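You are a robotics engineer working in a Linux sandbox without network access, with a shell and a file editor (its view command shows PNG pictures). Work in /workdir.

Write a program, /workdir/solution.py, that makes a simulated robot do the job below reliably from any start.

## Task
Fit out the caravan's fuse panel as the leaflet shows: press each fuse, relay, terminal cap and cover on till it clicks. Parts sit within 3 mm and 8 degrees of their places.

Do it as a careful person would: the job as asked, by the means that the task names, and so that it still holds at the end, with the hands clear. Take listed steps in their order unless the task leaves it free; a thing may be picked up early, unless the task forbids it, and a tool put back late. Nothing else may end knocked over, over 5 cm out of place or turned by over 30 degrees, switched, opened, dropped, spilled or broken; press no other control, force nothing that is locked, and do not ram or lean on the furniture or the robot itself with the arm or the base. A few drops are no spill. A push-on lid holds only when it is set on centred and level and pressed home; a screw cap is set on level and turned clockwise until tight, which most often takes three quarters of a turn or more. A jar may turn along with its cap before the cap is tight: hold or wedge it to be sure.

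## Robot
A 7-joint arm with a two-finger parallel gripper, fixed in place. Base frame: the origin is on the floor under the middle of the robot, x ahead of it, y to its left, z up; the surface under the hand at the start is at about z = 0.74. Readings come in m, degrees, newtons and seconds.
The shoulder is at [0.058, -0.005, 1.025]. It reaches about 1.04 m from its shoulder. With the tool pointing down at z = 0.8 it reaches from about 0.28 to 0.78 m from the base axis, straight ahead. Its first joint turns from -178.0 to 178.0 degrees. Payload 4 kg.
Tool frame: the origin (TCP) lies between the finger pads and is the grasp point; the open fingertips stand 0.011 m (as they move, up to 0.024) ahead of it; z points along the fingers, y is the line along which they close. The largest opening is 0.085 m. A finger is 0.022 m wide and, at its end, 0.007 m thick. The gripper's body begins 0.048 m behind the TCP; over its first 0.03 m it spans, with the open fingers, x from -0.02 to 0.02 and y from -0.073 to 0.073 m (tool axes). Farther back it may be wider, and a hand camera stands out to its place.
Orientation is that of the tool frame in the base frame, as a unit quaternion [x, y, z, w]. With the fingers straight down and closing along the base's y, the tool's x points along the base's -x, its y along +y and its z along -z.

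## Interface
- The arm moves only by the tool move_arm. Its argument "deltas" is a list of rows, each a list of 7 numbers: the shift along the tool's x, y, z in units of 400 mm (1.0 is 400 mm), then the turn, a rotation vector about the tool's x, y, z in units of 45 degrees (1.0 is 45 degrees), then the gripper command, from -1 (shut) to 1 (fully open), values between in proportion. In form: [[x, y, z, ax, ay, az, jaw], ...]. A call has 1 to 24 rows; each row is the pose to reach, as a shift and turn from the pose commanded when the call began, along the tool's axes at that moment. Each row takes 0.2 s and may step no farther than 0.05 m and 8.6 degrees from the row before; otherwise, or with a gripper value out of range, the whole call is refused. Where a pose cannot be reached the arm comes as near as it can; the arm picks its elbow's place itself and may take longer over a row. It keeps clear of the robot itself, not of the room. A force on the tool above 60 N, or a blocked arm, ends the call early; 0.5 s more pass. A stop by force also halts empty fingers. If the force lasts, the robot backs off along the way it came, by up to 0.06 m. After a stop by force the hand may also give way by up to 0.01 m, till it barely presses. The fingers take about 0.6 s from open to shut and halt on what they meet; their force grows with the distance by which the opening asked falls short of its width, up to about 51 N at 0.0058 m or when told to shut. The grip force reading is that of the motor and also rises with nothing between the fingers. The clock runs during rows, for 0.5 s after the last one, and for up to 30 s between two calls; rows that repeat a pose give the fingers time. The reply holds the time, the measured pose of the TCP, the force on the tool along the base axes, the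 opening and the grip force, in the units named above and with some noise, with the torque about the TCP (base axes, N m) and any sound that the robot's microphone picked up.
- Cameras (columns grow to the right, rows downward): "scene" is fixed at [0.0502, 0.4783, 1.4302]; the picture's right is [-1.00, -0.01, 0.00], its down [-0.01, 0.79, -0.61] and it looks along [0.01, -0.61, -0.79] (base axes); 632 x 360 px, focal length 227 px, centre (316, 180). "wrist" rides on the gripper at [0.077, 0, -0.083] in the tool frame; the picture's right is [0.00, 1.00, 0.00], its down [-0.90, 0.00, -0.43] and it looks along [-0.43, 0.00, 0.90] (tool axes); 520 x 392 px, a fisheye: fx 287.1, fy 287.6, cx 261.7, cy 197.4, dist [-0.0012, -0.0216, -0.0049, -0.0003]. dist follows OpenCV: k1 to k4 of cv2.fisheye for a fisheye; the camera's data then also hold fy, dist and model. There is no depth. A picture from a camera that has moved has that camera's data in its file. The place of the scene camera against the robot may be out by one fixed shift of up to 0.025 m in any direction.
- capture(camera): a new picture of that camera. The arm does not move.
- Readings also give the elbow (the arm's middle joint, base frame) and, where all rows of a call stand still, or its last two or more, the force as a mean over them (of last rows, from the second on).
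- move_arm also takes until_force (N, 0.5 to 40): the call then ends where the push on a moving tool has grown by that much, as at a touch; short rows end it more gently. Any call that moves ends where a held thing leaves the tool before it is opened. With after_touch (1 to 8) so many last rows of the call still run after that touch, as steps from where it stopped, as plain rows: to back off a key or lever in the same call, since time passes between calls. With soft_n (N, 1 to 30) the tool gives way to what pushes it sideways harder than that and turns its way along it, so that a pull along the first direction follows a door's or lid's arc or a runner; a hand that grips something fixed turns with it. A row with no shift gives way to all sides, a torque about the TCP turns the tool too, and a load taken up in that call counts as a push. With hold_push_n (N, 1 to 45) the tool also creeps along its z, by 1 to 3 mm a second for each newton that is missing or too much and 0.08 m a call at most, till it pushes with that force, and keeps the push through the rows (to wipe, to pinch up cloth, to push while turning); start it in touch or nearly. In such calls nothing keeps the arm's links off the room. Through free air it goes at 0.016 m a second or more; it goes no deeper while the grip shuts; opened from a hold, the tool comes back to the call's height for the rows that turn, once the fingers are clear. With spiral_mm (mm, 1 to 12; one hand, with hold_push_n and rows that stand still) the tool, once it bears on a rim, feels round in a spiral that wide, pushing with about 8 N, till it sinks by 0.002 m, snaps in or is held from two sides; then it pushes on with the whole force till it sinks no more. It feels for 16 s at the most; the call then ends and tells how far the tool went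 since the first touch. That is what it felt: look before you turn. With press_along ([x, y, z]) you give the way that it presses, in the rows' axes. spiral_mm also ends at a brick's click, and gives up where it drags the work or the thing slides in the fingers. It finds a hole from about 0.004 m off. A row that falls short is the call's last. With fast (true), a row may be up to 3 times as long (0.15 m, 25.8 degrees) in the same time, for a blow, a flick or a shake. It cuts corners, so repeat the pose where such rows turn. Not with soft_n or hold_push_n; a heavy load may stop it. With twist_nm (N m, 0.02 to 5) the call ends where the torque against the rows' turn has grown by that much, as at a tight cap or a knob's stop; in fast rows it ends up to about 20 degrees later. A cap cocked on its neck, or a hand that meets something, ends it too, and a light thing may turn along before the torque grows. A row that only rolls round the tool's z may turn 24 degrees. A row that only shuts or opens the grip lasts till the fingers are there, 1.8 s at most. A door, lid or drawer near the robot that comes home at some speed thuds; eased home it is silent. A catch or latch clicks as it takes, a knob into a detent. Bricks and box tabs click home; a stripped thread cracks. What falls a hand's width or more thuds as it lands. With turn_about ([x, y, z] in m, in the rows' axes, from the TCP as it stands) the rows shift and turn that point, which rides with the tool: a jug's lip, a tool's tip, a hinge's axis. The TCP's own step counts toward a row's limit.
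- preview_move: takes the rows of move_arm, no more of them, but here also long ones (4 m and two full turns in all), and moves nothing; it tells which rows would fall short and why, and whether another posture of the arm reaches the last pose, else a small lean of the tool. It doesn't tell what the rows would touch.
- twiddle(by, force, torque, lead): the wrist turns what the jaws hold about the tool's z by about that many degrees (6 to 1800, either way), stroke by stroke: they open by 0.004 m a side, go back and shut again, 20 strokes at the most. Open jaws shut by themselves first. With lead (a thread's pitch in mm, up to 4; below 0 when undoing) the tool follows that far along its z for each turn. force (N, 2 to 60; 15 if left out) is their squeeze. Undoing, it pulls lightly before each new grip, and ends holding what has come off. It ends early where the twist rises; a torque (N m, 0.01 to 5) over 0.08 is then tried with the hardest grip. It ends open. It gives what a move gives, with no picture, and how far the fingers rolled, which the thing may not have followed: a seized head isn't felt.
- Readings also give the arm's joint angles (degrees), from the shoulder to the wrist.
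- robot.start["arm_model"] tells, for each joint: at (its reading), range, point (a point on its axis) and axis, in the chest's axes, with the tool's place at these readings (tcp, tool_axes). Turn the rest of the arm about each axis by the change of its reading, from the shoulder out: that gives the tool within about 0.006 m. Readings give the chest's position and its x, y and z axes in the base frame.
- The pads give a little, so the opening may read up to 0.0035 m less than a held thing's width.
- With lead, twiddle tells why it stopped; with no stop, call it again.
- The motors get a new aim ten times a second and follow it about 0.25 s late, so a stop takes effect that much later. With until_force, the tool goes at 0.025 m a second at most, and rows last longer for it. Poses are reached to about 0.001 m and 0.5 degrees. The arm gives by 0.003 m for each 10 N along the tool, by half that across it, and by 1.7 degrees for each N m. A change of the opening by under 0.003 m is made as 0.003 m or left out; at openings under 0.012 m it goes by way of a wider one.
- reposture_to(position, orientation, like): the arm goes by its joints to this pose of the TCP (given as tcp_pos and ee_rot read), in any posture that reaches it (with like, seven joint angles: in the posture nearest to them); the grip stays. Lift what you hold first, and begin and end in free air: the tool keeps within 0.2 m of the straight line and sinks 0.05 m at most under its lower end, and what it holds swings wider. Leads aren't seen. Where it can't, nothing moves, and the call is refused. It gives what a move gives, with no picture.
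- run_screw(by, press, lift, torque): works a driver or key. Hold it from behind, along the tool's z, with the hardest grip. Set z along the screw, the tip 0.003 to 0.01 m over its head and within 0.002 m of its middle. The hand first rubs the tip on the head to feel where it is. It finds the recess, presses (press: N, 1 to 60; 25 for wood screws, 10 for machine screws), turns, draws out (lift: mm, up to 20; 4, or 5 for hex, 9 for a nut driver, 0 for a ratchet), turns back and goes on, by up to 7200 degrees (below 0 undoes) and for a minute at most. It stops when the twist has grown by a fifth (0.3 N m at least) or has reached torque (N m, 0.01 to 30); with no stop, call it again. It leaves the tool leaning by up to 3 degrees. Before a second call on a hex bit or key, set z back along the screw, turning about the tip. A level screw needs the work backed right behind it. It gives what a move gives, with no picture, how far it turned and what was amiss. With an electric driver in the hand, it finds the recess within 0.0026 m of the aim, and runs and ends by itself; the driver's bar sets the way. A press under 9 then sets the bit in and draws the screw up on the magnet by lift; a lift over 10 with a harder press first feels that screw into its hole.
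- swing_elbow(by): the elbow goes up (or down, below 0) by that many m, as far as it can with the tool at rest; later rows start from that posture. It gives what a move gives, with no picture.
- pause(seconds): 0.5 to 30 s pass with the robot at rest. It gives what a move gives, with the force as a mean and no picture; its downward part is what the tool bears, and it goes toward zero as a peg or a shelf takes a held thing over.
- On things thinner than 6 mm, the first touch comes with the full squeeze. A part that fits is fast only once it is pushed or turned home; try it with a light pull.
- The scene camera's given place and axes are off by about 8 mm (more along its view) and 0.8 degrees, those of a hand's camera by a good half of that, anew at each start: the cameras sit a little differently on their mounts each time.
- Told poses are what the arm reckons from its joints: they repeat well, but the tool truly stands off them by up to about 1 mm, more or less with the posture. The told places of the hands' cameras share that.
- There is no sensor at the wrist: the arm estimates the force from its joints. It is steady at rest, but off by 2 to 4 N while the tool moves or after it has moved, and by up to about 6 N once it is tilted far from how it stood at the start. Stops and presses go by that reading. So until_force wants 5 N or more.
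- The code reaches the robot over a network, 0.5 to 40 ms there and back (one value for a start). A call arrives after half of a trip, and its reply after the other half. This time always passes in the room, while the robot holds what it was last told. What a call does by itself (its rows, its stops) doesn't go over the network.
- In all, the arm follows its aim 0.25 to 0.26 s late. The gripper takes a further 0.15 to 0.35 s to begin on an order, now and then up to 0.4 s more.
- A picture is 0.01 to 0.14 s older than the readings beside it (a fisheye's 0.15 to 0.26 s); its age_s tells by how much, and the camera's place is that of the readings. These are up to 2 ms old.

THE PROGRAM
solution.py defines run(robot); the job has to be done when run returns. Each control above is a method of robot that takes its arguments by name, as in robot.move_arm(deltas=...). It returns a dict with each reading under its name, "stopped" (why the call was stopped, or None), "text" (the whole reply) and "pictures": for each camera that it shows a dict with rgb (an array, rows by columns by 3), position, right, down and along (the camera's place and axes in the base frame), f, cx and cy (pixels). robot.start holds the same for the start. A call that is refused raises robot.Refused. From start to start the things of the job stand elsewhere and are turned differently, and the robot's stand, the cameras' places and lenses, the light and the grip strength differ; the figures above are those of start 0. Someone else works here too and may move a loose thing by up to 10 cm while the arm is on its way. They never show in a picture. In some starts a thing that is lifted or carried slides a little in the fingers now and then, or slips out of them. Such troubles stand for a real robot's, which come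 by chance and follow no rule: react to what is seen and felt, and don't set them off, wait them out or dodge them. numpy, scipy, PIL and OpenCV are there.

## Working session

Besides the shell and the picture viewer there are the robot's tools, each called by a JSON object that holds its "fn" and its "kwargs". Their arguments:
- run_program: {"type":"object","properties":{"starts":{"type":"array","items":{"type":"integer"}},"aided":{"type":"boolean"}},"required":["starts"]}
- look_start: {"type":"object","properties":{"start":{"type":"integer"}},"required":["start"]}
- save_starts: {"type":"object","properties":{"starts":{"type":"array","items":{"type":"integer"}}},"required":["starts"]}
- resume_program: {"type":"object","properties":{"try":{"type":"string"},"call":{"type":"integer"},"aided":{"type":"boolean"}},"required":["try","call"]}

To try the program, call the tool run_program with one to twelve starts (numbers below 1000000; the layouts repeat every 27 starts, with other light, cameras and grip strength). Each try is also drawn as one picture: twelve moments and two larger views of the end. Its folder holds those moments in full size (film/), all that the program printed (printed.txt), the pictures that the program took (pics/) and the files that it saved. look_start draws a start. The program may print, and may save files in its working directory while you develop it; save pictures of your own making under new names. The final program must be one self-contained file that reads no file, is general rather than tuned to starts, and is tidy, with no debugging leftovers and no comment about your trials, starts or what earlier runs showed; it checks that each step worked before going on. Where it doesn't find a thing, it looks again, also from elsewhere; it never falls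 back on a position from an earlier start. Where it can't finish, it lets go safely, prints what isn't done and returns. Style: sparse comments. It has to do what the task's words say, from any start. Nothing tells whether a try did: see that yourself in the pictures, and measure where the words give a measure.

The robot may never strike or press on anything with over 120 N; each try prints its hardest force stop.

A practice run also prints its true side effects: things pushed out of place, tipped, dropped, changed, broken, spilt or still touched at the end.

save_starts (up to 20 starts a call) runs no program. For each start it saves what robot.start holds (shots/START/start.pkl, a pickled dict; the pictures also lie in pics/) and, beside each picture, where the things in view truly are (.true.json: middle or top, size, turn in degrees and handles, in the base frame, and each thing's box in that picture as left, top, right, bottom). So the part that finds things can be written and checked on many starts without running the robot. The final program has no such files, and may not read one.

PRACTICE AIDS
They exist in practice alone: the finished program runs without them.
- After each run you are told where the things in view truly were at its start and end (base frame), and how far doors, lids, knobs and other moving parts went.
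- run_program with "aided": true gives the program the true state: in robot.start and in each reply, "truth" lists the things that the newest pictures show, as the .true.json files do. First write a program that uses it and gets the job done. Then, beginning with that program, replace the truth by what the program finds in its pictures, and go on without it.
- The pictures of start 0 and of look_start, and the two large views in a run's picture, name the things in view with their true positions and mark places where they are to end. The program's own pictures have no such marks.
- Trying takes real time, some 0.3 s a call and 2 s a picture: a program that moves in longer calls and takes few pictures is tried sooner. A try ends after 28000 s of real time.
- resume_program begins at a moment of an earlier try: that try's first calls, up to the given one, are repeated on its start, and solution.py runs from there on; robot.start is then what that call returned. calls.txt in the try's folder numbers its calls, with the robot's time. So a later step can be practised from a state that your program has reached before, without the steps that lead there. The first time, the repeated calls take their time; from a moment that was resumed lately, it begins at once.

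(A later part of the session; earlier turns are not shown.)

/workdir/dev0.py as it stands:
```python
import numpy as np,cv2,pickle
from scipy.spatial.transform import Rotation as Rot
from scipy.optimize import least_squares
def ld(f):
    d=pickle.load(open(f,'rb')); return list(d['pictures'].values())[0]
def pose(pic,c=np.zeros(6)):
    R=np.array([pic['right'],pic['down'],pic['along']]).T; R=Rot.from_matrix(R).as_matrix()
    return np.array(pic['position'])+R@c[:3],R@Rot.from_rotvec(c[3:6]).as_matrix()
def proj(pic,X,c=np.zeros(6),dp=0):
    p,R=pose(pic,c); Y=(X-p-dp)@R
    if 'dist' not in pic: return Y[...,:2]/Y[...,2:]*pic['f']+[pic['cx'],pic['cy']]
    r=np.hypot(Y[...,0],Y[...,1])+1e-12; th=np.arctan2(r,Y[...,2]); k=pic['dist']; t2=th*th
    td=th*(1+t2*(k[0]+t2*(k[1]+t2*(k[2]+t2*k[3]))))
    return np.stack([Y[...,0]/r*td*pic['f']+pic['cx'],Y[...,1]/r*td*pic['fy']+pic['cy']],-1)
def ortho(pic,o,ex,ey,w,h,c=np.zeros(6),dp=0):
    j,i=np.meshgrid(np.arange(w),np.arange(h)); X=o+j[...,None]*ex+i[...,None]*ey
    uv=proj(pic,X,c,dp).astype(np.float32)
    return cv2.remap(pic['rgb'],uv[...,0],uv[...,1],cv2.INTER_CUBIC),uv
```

```bash
cd /workdir && cat src/40_shapes.py src/50_scene.py x3.py t2.py t3.py dv.py
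```

```text
class Solid:
    """Convex pieces of one paint, kept as edges with the two faces that meet there."""

    def __init__(self, pieces):
        self.clouds, points, ends, planes = [], [], [], []
        for piece in pieces:
            hull, first = ConvexHull(piece), len(points)
            for face, (triangle, neighbours) in enumerate(zip(hull.simplices, hull.neighbors)):
                for k, other in enumerate(neighbours):
                    normal, other_normal = hull.equations[[face, other], :3]
                    if other > face and normal @ other_normal < 0.9999:
                        a, b = piece[np.delete(triangle, k)]
                        a, b = (a, b) if np.cross(normal, other_normal) @ (b - a) < 0 else (b, a)
                        n = int(np.ceil(np.linalg.norm(b - a) / 0.036))
                        ends += [(len(points) + i, len(points) + i + 1) for i in range(n)]
                        planes += [hull.equations[[face, other]]] * n
                        points += list(np.linspace(a, b, n + 1))
            self.clouds.append(np.unique(np.round(points[first:], 7), axis=0))
        self.points, index = np.unique(np.round(points, 7), axis=0, return_inverse=True)
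        self.ends, self.planes = index.ravel()[ends], np.array(planes)

    def outline(self, view, poses):
        """The silhouettes' edges in pixels, for many poses at once: whose they are, their starts and their steps."""
        eyes = np.einsum('hji,hj->hi', poses[:, :3, :3], view.eye - poses[:, :3, 3])
        facing = np.tensordot(eyes, self.planes[..., :3], (1, 2)) + self.planes[..., 3] > 0
        owner, edge = np.nonzero(facing[..., 0] != facing[..., 1])
        pixels = view.project(self.points @ poses[:, :3, :3].transpose(0, 2, 1) + poses[:, None, :3, 3])
        forward = facing[owner, edge, 0].astype(int)
        start = pixels[owner, self.ends[edge, 1 - forward]]
        return owner, start, pixels[owner, self.ends[edge, forward]] - start

    def area(self, view, pose):
        _, start, step = self.outline(view, pose[None])
        return np.sum(start[:, 0] * step[:, 1] - start[:, 1] * step[:, 0]) / 2


class Shape:
    """A kind of thing. A part's origin is where it meets its seat, z is up when fitted, and it is gripped along y."""

    def __init__(self, name, body, blades=(), ups=((0, 0, 1),)):
        self.name, self.body = name, Solid(body)
        self.blades = Solid(blades) if blades else None
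        self.clouds = self.body.clouds + (self.blades.clouds if blades else [])
        self.points = np.concatenate(self.clouds)
        self.core = np.array([self.body.points.min(0), self.body.points.max(0)])
        self.bounds = np.array([self.points.min(0), self.points.max(0)])
        self.middle = self.core.mean(0)
        self.radius = np.linalg.norm(self.points - self.middle, axis=1).max()
        self.ups = unit(ups)

    def resting(self, up, yaw, spot):
        """The pose in which the thing rests on a level spot with its axis `up` upward."""
        R = turn(z=yaw) @ Rotation.align_vectors([UP], [up])[0].as_matrix()
        place = spot - R @ self.middle
        return frame([*place[:2], spot[2] - (self.points @ up).min()], R)


def block(x, y, z):
    return corners(box(x, y, z))


FUSE = Shape('fuse', [np.r_[block(span(0, 5), span(0, 18.4), (0, 12)), block(span(0, 6), span(0, 19.1), (10, 12))]],
             [block(span(0, 0.7), span(y, 5.2), (-6.5, 0)) for y in (-4.65, 4.65)],
             ups=[(1, 0, -0.05), (0, 1, 0), (0, 0, -1)])
RELAY = Shape('relay', [block(span(0, 16), span(0, 23), (0, 25))],
              [block(span(x, 0.8), span(y, 6.3), (-10, 0)) for x in (-4, 4) for y in (-5, 5)],
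              ups=[(1, 0, 0), (0, 1, 0), (0, 0, -1), (0, 0, 1)])
CAP = Shape('terminal cap', [np.r_[circle(0, 0, 9.6, 0, 12), circle(0, 0, 9.6, 18, 12), circle(0, 0, 7.8, 21, 12)]],
            ups=[(0, 0, 1), (1, 0, 0), (0, 0, -1)])
COVER = Shape('fuse cover', [block(span(0, 136), span(0, 31), (0, 25))], ups=[(0, 0, 1), (0, 1, 0)])
FUSE_HOLDER = Shape('fuse holder', [block(span(0, 160), span(0, 40), (0, 12))])
RELAY_HOLDER = Shape('relay holder', [block(span(0, 132), span(0, 40), (0, 8))])
LEAFLET = Shape('leaflet', [np.r_[block(span(0, 420), (-96, 96), (0, 2)), block(span(0, 420), (44, 50), (263, 265))]])

NODES, WEIGHTS = np.polynomial.legendre.leggauss(5)


class Evidence:
    """What one picture says for and against a paint near some place, summed quickly over any silhouette."""

    def __init__(self, view, paint, unknown, around):
        self.view = view
        pixels = view.project(around)
        self.low = np.clip(pixels.min(0) - 12, 0, np.array(unknown.shape[::-1]) - 24).astype(int)
        high = np.maximum(pixels.max(0) + 12, self.low + 24).astype(int)
        window = np.s_[self.low[1]:high[1], self.low[0]:high[0]]
        own, table = view.paints[paint][window], view.paints['table'][window]
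        valid = view.clear[window] * ~unknown[window]
        self.votes = (own - table - 0.3 * np.maximum(1 - own - table, 0)) * valid
        self.flows = [self.flow(self.votes), self.flow(valid)]

    @staticmethod
    def flow(values):
        """A field whose outflow from any region is the sum of the values inside it."""
        size = [cv2.getOptimalDFTSize(n + 16) for n in values.shape]
        spectrum = np.fft.rfft2(values, size)
        ky, kx = 2j * np.pi * np.fft.fftfreq(size[0])[:, None], 2j * np.pi * np.fft.rfftfreq(size[1])
        potential = spectrum / (kx * kx + ky * ky + 1e-12)
        across = np.fft.irfft2(potential * kx, size) + spectrum[0, 0].real / np.prod(size) * np.arange(size[1])
        return np.dstack([across, np.fft.irfft2(potential * ky, size)]).astype(np.float32)

    def total(self, solid, poses, which=0):
        owner, start, step = solid.outline(self.view, poses)
        size = np.array(self.flows[0].shape[1::-1]) - 9
        start, end = np.clip(start - self.low, 0, size), np.clip(start + step - self.low, 0, size)
        step = end - start
        flow = np.tensordot(WEIGHTS / 2, sample(self.flows[which], start + step * (NODES[:, None, None] + 1) / 2), 1)
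        return np.bincount(owner, flow[:, 0] * step[:, 1] - flow[:, 1] * step[:, 0], len(poses))


def climb(score, starts, pivot, spread, rounds, tries, axes=np.eye(3)):
    """Random search that improves many poses at once. `spread` is in mm and degrees along the given axes."""
    random = np.random.default_rng(0)
    means, shapes = np.zeros((len(starts), 6)), np.tile(np.eye(6), (len(starts), 1, 1))
    pivots = starts[:, :3, :3] @ pivot + starts[:, :3, 3]

    def moved(steps):
        steps = steps * spread
        R = Rotation.from_rotvec(steps[..., 3:].reshape(-1, 3) @ axes.T, degrees=True).as_matrix()
        poses = np.repeat(starts[:, None], steps.shape[1], 1)
        poses[..., :3, :3] = R.reshape(*steps.shape[:2], 3, 3) @ poses[..., :3, :3]
        poses[..., :3, 3] = pivots[:, None] + steps[..., :3] @ axes.T * MM - poses[..., :3, :3] @ pivot
        return poses.reshape(-1, 4, 4)

    for _ in range(rounds):
        noise = random.normal(size=(len(starts), tries // 2, 6))
        steps = means[:, None] + np.concatenate([noise, -noise], 1) @ np.linalg.cholesky(shapes).transpose(0, 2, 1)
        order = np.argsort(-score(moved(steps)).reshape(len(starts), -1), axis=1)[:, :tries // 5]
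        best = np.take_along_axis(steps, order[..., None], 1) - means[:, None]
        means += best.mean(1)
        shapes = 0.3 * shapes + 0.7 * best.transpose(0, 2, 1) @ best / best.shape[1] + 1e-6 * np.eye(6)
    poses = moved(means[:, None])
    return poses, score(poses)
SHAPES_BY_PAINT = {'white': (FUSE_HOLDER, RELAY_HOLDER), 'clear': (COVER,), 'red': (FUSE, CAP), 'orange': (FUSE,),
                   'yellow': (FUSE,), 'green': (FUSE,), 'blue': (FUSE,), 'purple': (RELAY,), 'black': (RELAY, CAP)}
PANEL_WALLS = ([box(span(x, 1), span(0, 140), (0, PANEL_TOP)) for x in (-134, 134)]
               + [box(span(0, 268), span(y, 1), (0, PANEL_TOP)) for y in (-70, 70)])


class Thing:
    def __init__(self, shape, paint, pose, score=0.0, quality=1.0, detail=0.0):
        self.shape, self.paint, self.pose = shape, paint, pose
        self.score, self.quality, self.detail = score, quality, detail
        self.fitted = False

    def __str__(self):
        return f'{self.paint} {self.shape.name}'

    @property
    def middle(self):
        return apply(self.pose, self.shape.middle)

    @property
    def bottom(self):
        return apply(self.pose, self.shape.points)[:, 2].min()

    def clouds(self, solid=None):
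        return [apply(self.pose, cloud) for cloud in (solid or self.shape).clouds]


class Scene:
    """What is known of the table: the panel, the leaflet, the holders and the parts."""

    def __init__(self, panel, views):
        self.panel, self.table = panel, panel[2, 3]
        self.things = []
        points = grid(panel[:3, 3], 0.2, 0.005).reshape(-1, 3)
        points = points[box_distance(PANEL_BODY, apply(inverse(panel), points)) > 0.04]
        colours = np.concatenate([sample(view.rgb, view.project(points[view.shows(points)])) for view in views])
        self.gains = TABLE_RGB / np.median(colours[colours[:, 0] > 1.2 * colours[:, 2]], axis=0)
        for view in views:
            self.paint(view)
        self.edge = self.find_table_edge(views)
        self.find_leaflet(views)

    def paint(self, view):
        view.paints = paint_maps(view.rgb * self.gains)

    def find_table_edge(self, views):
        points = grid(self.panel[:3, 3], 0.9, 0.01)
        shown = [view.shows(points) for view in views]
        wood = sum(seen * sample(view.paints['table'], view.project(points)) for view, seen in zip(views, shown))
        wood = cv2.morphologyEx((wood > 0.6 * sum(shown) + 0.1).astype(np.uint8), cv2.MORPH_OPEN, np.ones((5, 5)))
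        labels = cv2.connectedComponents(wood)[1]
        return cv2.convexHull(points[labels == np.bincount(labels[wood > 0]).argmax()][:, :2].astype(np.float32))

    def inside(self, point):
        """How far a place lies inside the table's edge."""
        return cv2.pointPolygonTest(self.edge, (float(point[0]), float(point[1])), True)

    def find_leaflet(self, views):
        starts = np.array([self.panel @ frame([x, y, 0], turn(z=yaw))
                           for x in (-0.25, 0, 0.25) for y in (0.28, 0.4) for yaw in (-15, 15)])
        room = apply(self.panel, box_skin(box((-500, 500), (150, 550), (0, 270)), 0.05))
        views = sorted(views, key=lambda view: -view.shows(room).sum())[:4]
        evidence = [Evidence(view, 'white', self.unknown(view, 'white'), room) for view in views]

        def score(poses):
            return sum(each.total(LEAFLET.body, poses) for each in evidence)

        poses, scores = climb(score, starts, LEAFLET.middle, np.array([50, 30, 0, 0, 0, 8]), 4, 20)
        poses, scores = climb(score, poses[[scores.argmax()]], LEAFLET.middle, np.array([15, 15, 0, 0, 0, 3]), 10, 40)
        if scores[0] > 0:
            self.things.append(Thing(LEAFLET, 'white', poses[0]))

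    def unknown(self, view, paint, but=None, on_panel=False):
        """The pixels that say nothing about a thing of this paint, since something known may account for them."""
        if paint in ('white', 'clear', 'metal') or not on_panel:
            boxes = [PANEL_BODY] + PANEL_TABS + PANEL_BLOCKS + PANEL_POSTS
        else:
            boxes = PANEL_POSTS + (PANEL_WALLS + PANEL_TABS + PANEL_BLOCKS) * (paint == 'black')
        clouds = [box_skin(b, 0.03) for b in boxes] + [shape for shape, colour in PANEL_PRINT if colour == paint]
        clouds = [apply(self.panel, cloud) for cloud in clouds]
        for thing in self.things:
            if thing is not but:
                grey = {thing.paint, paint} <= {'white', 'clear', 'metal', 'black'}
                if thing.paint == paint or thing.shape is LEAFLET or grey:
                    clouds += thing.clouds()
                elif paint == 'metal' and thing.shape.blades:
                    clouds += thing.clouds(thing.shape.blades)
        return view.covered(clouds, 2)

    def supports(self, view, pixel, height):
        """The spots on the table, the panel or a holder on which a thing seen at this pixel could lie."""
        tops = [(self.panel, b) for b in [PANEL_BODY] + PANEL_BLOCKS]
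        tops += [(thing.pose, thing.shape.core) for thing in self.things if thing.paint == 'white' and thing.shape is not LEAFLET]
        spots = []
        for pose, b in [(None, np.zeros((2, 3)))] + tops:
            spot = view.on_level(pixel, self.table + b[1, 2] + height) - height * UP
            if pose is None:
                if self.inside(spot) > 0.02 and box_distance(PANEL_BODY, apply(inverse(self.panel), spot)) > -1e-6:
                    spots.append(spot)
            elif box_distance(b, apply(inverse(pose), spot)) < 0.002:
                spots.append(spot)
        return spots

    def witnesses(self, views, shape, place):
        """The few pictures that show a place best."""
        probes = place + 0.5 * shape.radius * np.array([bearing(a) for a in range(0, 360, 45)] + [np.zeros(3)])
        worth = [view.shows(probes).mean() * max(unit(view.eye - place)[2] - 0.4, 0) / np.sum((view.eye - place) ** 2)
                 for view in views]
        return [views[i] for i in np.argsort(worth)[::-1][:3] if worth[i] > 0.1 * max(worth)]

    def judge(self, shape, paint, views, place, but=None):
        """Two functions of poses: the pictures' score for a thing there, and the Thing that one pose amounts to."""
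        around = place + block(*[span(0, 2.2 * shape.radius / MM + 12)] * 2, (-15, 25))
        on_panel = box_distance(PANEL_BODY, apply(inverse(self.panel), [*place[:2], self.table + MM])) < 0
        body = [Evidence(view, paint, self.unknown(view, paint, but, on_panel), around) for view in views]
        blades = [Evidence(view, 'metal', self.unknown(view, 'metal', but), around) for view in views if shape.blades]

        def score(poses):
            return (sum(each.total(shape.body, poses) for each in body)
                    + 0.7 * sum(each.total(shape.blades, poses) for each in blades))

        def verdict(pose):
            grown = pose @ frame(-0.4 * shape.middle, 1.4 * np.eye(3))
            (votes, votes_grown), (area, area_grown) = (
                sum(each.total(shape.body, np.array([pose, grown]), which) for each in body) for which in (0, 1))
            halo = (votes_grown - votes) / max(area_grown - area, 1)
            whole = min(shape.body.area(view, pose) for view in views)
            quality = (votes / max(area, 1) - 2 * max(halo, 0)) if area > 0.4 * whole else np.nan
            return Thing(shape, paint, pose, score(pose[None])[0], quality, area)

        return score, verdict

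    def fit(self, shape, paint, views, spot, but=None):
        """The pose of a thing that lies near a spot, from the pictures that show it."""
        views = self.witnesses(views, shape, spot)
        if not views:
            return None
        score, verdict = self.judge(shape, paint, views, spot, but)
        starts = np.array([shape.resting(up, yaw, spot) for up in shape.ups
                           for yaw in range(0, 360 if shape.blades or up[0] else 180, 30)])
        reach = 0.2 * shape.radius / MM + 1
        rough, scores = climb(score, starts, shape.middle, np.array([reach, reach, 0, 0, 0, 10]), 4, 20)
        usual = rough[:, 2, :3] @ shape.ups[0] > 0.9
        rough = rough[[*np.argsort(-scores + 1e9 * ~usual)[:3], *np.argsort(-scores + 1e9 * usual)[:2]]]
        poses, scores = climb(score, rough, shape.middle, np.array([reach / 3, reach / 3, 0, 0, 0, 4]), 9, 40)
        usual = poses[:, 2, :3] @ shape.ups[0] > 0.9
        thing = verdict(poses[np.argmax(scores + 0.05 * np.abs(scores) * usual)])
        if shape is COVER: log('    cover', scores.round(), usual, thing.quality)  # DBG
        if len(views) > 1 and thing.quality < 0.85 and paint != 'white':
            tilt = min(12, 0.25 / shape.radius)
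            poses, scores = climb(score, rough, shape.middle, np.array([2, 2, 3, tilt, tilt, tilt]), 14, 60)
            leaning = verdict(poses[scores.argmax()])
            if leaning.score > thing.score + 0.08 * thing.detail and -0.005 < leaning.bottom - spot[2] < 0.016:
                return leaning
        return thing

    def detect(self, views):
        """Adds the things that the pictures show and that aren't known yet."""
        for paint, shapes in SHAPES_BY_PAINT.items():
            least = 0.25 * min(np.prod(np.sort(np.ptp(shape.core, axis=0))[::2]) for shape in shapes)
            blobs = []
            for view in views:
                mask = (view.paints[paint] * view.clear > 0.5) & ~self.unknown(view, paint, on_panel=True)
                mask = cv2.morphologyEx(mask.astype(np.uint8), cv2.MORPH_OPEN, np.ones((3, 3)))
                _, _, stats, pixels = cv2.connectedComponentsWithStats(mask)
                for count, pixel in zip(stats[1:, 4], pixels[1:]):
                    distance = np.linalg.norm(view.on_level(pixel, self.table) - view.eye)
                    if least < count * (distance / view.focal[0]) ** 2 < 60 * least and distance < 0.7:
                        blobs.append((count, view, pixel))
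            tried = []
            for _, view, pixel in sorted(blobs, key=lambda blob: -blob[0]):
                spots = self.supports(view, pixel, 0.5 * np.ptp(shapes[0].core, axis=0).min())
                if not spots or self.unknown(view, paint, on_panel=True)[round(pixel[1]), round(pixel[0])]:
                    continue
                if sum(np.linalg.norm(spots[0] - spot) < 0.01 for spot in tried) < 2:
                    tried.append(spots[0])
                    found = [self.fit(shape, paint, views, spot) for shape in shapes for spot in spots]
                    found = [thing for thing in found if thing and thing.quality > 0.45 and thing.detail > 80]
                    if found:
                        self.things.append(max(found, key=lambda thing: thing.score))
                    else: log('    rejected', paint, spots[0])  # DBG
def run(robot):
    a=Arm(robot); D=[]
    def look(tag):
        time.sleep(0.3); d=robot.capture(camera='wrist'); p=d['pictures']['wrist']
        D.append(dict(tag=tag,picture=p,tool=a.pose,opening=a.opening,truth=d.get('truth')))
        return View(p,a.pose,a.opening,np.zeros(6))
    def polar(r,az,z,lean): return frame(r*bearing(az)+z*UP,hand_axes(az,lean,az))
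    pan=spot_panel(View(robot.start['pictures']['wrist'],a.pose,a.opening,np.zeros(6)),0.74)
    az=heading(pan[:3,3]) if pan is not None else 0.6*heading(a.pose[:3,3])
    a.reposture(polar(0.48,az,1.0,15))
    pan=spot_panel(look('first'),0.74)
    az=heading(pan[:3,3]); t=heading(pan[:3,0]); log(pan[:3,3],t)
    for tw,lean,dz,dx in ((t+90,25,0.17,0.0),(t,-25,0.15,0.0),(t,10,0.16,0.0),(t+180,10,0.16,0.0)):
        R=hand_axes(tw,lean,tw); C=np.array([0.077,0,-0.083]); along=R@turn(y=-32+18)@UP
        eye=pan[:3,3]+0.028*UP-along*(dz+0.06)
        a.go(frame(eye-R@C,R)); look('cal')
    for k,d in enumerate((44,22,0,-22,-44)):
        for row in ((0.38,0.96,10),(0.64,0.97,28))[::1 if k%2==0 else -1]:
            a.go(polar(row[0],az+d,row[1],row[2])); look('survey')
    pickle.dump(D,open('survey.pkl','wb'))
from lib import *
import glob,sys
for f in sorted(glob.glob('runs/01[56]_*/survey.pkl')):
    D=pickle.load(open(f,'rb')); t0=time.time()
    V=[View(d['picture'],d['tool'],d['opening'],np.zeros(6)) for d in D]
    pan=spot_panel(V[0],0.74); mount=np.zeros(6)
    for it in range(2):
        E=[];W=[]
        for v in (V[:5] if it==0 else V):
            q=spot_panel(v,0.74,pan) if it==0 else pan
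            if q is None: continue
            q,e=refine_panel(v,q,(7,4,2,1.5),slack=(9,9,9,.5,.5,1)) if it==0 else refine_panel(v,q)
            if q is None: continue
            E.append(e);W.append(v)
        mount,pan=calibrate(W,E,pan,mount)
        for v in V: v.remount(mount)
    print(f,np.round(pan[:3,3],4),round(heading(pan[:3,0]),2),[len(e[0]) for e in E],round(time.time()-t0,1))
    pickle.dump((mount,pan),open(f.replace('survey','cal'),'wb'))
from dv import *
from e7 import over
def compare(sc,th):
    used=set(); errs=[]
    for t in sc.things:
        c=apply(t.pose,t.shape.bounds.mean(0)); nm=t.shape.name if t.paint in('white','clear') else str(t)
        cand=[(np.linalg.norm(c-k['centre']),i) for i,k in enumerate(th) if k['name'].endswith(nm)]
        d,i=min(cand) if cand else (9,None)
        if d>0.03: print('  EXTRA',t,c.round(3),round(t.quality,2),round(t.detail)); continue
        used.add(i); k=th[i]
        dy=wrap(heading(-t.pose[:3,2])-k['yaw']) if t.shape.blades else 0 if t.shape is CAP else wrap(heading(t.pose[:3,0])-k['yaw'],180)
        up=t.pose[2,:3]; okup=abs(up[0])>0.95 if t.shape.blades else up[2]>0.95
        if np.linalg.norm((c-k['centre'])[:2 if t.paint=='white' else 3])>0.002 or abs(dy)>5 or not okup or t.quality<0.6: print('  off',t,((c-k['centre'])/MM).round(1),round(dy,1),up.round(2),'tilt',k['tilt'],'q',round(t.quality,2),round(t.detail))
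    for i,k in enumerate(th):
        if i not in used: print('  MISSED',k['name'],k['centre'])
if __name__=='__main__':
    for f in (SETS if len(sys.argv)<2 else [SETS[int(i)] for i in sys.argv[1:]]):
        V,pan,th=load(f); t=time.time(); sc=Scene(pan,V); t1=time.time(); sc.detect(V); print(f,len(sc.things),round(t1-t,1),round(time.time()-t1,1)); compare(sc,th)
        pickle.dump([(t.shape.name,t.paint,t.pose) for t in sc.things],open(f.replace('survey','things'),'wb'))
    ims=[]
    for j in (1,7,10,11,3,2):
        v=V[j]; ims.append(over(v,[(t.shape,t.pose) for t in sc.things if t.shape is LEAFLET or v.shows(t.middle)],v.on_level(v.centre,0.74),260,650)[80:570])
    tile(ims,3)
from lib import *
import glob,sys
SETS=sorted(glob.glob('runs/01[56]_*/survey.pkl'))
def load(f):
    D=pickle.load(open(f,'rb')); mount,pan=pickle.load(open(f.replace('survey','cal'),'rb'))
    V=[View(d['picture'],d['tool'],d['opening'],mount) for d in D]; th={}
    for d in D:
        tr=d['truth']; tr=tr['things'] if isinstance(tr,dict) else tr
        for t in tr or []: th[(t['name'],tuple(t['centre']))]=t
    return V,pan,list(th.values())
def crop(v,p,half,out,img=None):
    c=v.project(np.array(p)); s=out/(2*half); M=np.array([[s,0,out/2-0.5-s*c[0]],[0,s,out/2-0.5-s*c[1]]])
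    return cv2.warpAffine(v.rgb if img is None else img,M,(out,out),flags=cv2.INTER_CUBIC).clip(0,255).astype(np.uint8),M
def tile(ims,n,f='v/a.png'):
    ims=list(ims)
    while len(ims)%n: ims.append(ims[0]*0)
    cv2.imwrite(f,np.vstack([np.hstack(ims[r:r+n]) for r in range(0,len(ims),n)])[...,::-1])
def best_views(V,p):
    p=np.array(p); return sorted([v for v in V if v.shows(p+np.array([[0,0,0],[.012,0,0],[-.012,0,0],[0,.012,0],[0,-.012,0]])).all()],key=lambda v:np.linalg.norm(v.eye-p)**3/(v.eye[2]-0.74))
```

```bash
cd /workdir && cat x2.py | head -120; cat e7.py; ls runs; cat start0/pics/*.json | head -60
```

```text
def S(a,n):
    time.sleep(0.3); d=a.robot.capture(camera='wrist'); d['T']=a.pose; d['opening']=a.opening; pickle.dump(d,open(n+'.pkl','wb'))
def run(robot):
    a=Arm(robot)
    def P(x,y,z,tw=-90,lean=0): return frame([x,y,z],hand_axes(tw,lean,tw))
    def sw(by=0.3):
        try:
            a.read(robot.swing_elbow(by=by)); print('swing', a.reply['text'].split('elbow:')[1][:200].replace('\n',' | '))
        except robot.Refused as e: print('refused',e)
    a.reposture(P(0.5,0,0.95,0)); print('roll')
    a.go(P(0.5,0,0.95,90)); a.go(P(0.5,0,0.95,-90)); a.go(P(0.5,0,0.95,0)); print('roll+move')
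    a.go(P(0.42,0,0.85,-105)); sw(); print('pitch')
    a.go(P(0.42,0,0.80,-105,65)); print(a.reply['text'])
    a.go(P(0.42,0,0.87,-105,65)); a.go(P(0.55,0.05,0.86,-90,-25)); a.go(P(0.55,0.05,0.86,-90,0)); print('far')
    a.go(P(0.65,-0.3,0.85,60)); sw(); a.go(P(0.42,0,0.82,-105)); sw(); sw(0.01); sw(-0.02); sw()
    a.go(P(0.42,0,0.85,140)); a.go(P(0.42,0,0.85,-105)); sw()
    a.go(P(0.36,0,0.82,-105)); a.go(P(0.36,0,0.80,-105,65)); a.go(P(0.36,0,0.80,-75,65)); a.go(P(0.36,0,0.80,-50,65));  a.go(P(0.36,0,0.85,-90,0))
    a.go(P(0.36,0,0.85,0,0)); sw(); a.go(P(0.62,0.0,0.90,0,0)); a.go(P(0.62,0.0,0.90,0,65)); a.go(P(0.62,0.0,0.90,0,0))
from dv import *
import dev0
def over(v,things,p,half,out=260):
    im,M=crop(v,p,half,out)
    for shape,T in things:
        for sol,c in ((shape.body,(0,255,0)),(shape.blades,(0,255,255))):
            if sol is None: continue
            _,a,d=sol.outline(v,T[None])
            for x,y in zip(a,a+d): cv2.line(im,tuple(np.round((M@[*x,1])*8).astype(int).tolist()),tuple(np.round((M@[*y,1])*8).astype(int).tolist()),c,1,cv2.LINE_AA,3)
    return im
def fit(shape,paint,views,spot,free=False):
    around=spot+block(*[span(0,2*shape.radius/MM+10)]*2,(0,25)); ev=[]
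    for v in views:
        z=np.zeros(v.clear.shape,bool); ev.append((Evidence(v,paint,z,around),shape.body,1))
        if shape.blades: ev.append((Evidence(v,'metal',z,around),shape.blades,0.7))
    score=lambda P: sum(w*e.total(s,P) for e,s,w in ev)
    st=np.array([shape.resting(u,y,spot) for u in shape.ups for y in range(0,360,30)])
    P,s=climb(score,st,shape.middle,np.array([3,3,0,0,0,10]),4,24); k=np.argsort(-s)[:3]
    P,s=climb(score,P[k],shape.middle,np.array([1,1,free,2*free,2*free,4]),10,60); T=P[s.argmax()]
    e=ev[0][0]; return T,s.max(),e.total(shape.body,T[None])[0]/e.total(shape.body,T[None],1)[0]
if __name__=='__main__':
    import t1
    mount,pan=pickle.load(open('cal0.pkl','rb')); V={}
    for n in ['r0','r1','r2','r3','f0','f1','f2','c0','c1','m3']:
        V[n]=t1.mk(dev0.ld(f'runs/005_start0/{n}.pkl'),mount)
    g=TABLE_RGB/np.median(V['f0'].rgb[130:230].reshape(-1,3),0)
    for v in V.values(): v.paints=paint_maps(v.rgb*g)
    ims=[]
    for shape,paint,ns,p in ((FUSE,'yellow',['f0','f1','f2'],(0.427,0.044)),(RELAY,'black',['r0','r1','r2','r3'],(0.581,-0.173)),(RELAY,'purple',['r1','r2','r3'],(0.667,-0.235)),(CAP,'red',['r0','r1','r2','r3','c0'],(0.676,-0.128)),(COVER,'clear',['c0','c1','m3'],(0.666,-0.016))):
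        t=time.time(); T,s,q=fit(shape,paint,[V[n] for n in ns],np.array([*p,0.74])); print(shape.name,apply(T,shape.bounds.mean(0)).round(4),heading(-T[:3,2]),heading(T[:3,0]),T[2,:3].round(2),s,q,time.time()-t)
        ims+=[over(V[n],[(shape,T)],apply(T,shape.bounds.mean(0)),1.3*shape.radius*287/np.linalg.norm(V[n].eye-T[:3,3]),300) for n in ns]
    tile(ims,6)
002_start1
004_start0
005_start0
006_start0
007_start0
008_start0
009_start0
010_start0
011_start0
012_start0
013_start0
014_start0
015_start5
015_start7
016_start27
016_start28
016_start29
016_start30
016_start31
016_start33
016_start35
016_start36
016_start37
016_start38
016_start39
016_start40
{"position": [0.0502, 0.4783, 1.4302], "right": [-0.9999, -0.0106, 0.0], "down": [-0.0084, 0.7897, -0.6135], "along": [0.0065, -0.6134, -0.7897], "f": 227.3, "cx": 316.0, "cy": 180.0, "age_s": 0.065}{"position": [0.4641, 0.0538, 1.0799], "right": [-0.0013, 1.0, 0.0], "down": [0.9026, 0.0012, 0.4305], "along": [0.4305, 0.0007, -0.9026], "f": 287.1, "cx": 261.7, "cy": 197.4, "fy": 287.6, "dist": [-0.0012, -0.0216, -0.0049, -0.0003], "model": "fisheye", "age_s": 0.262}
```

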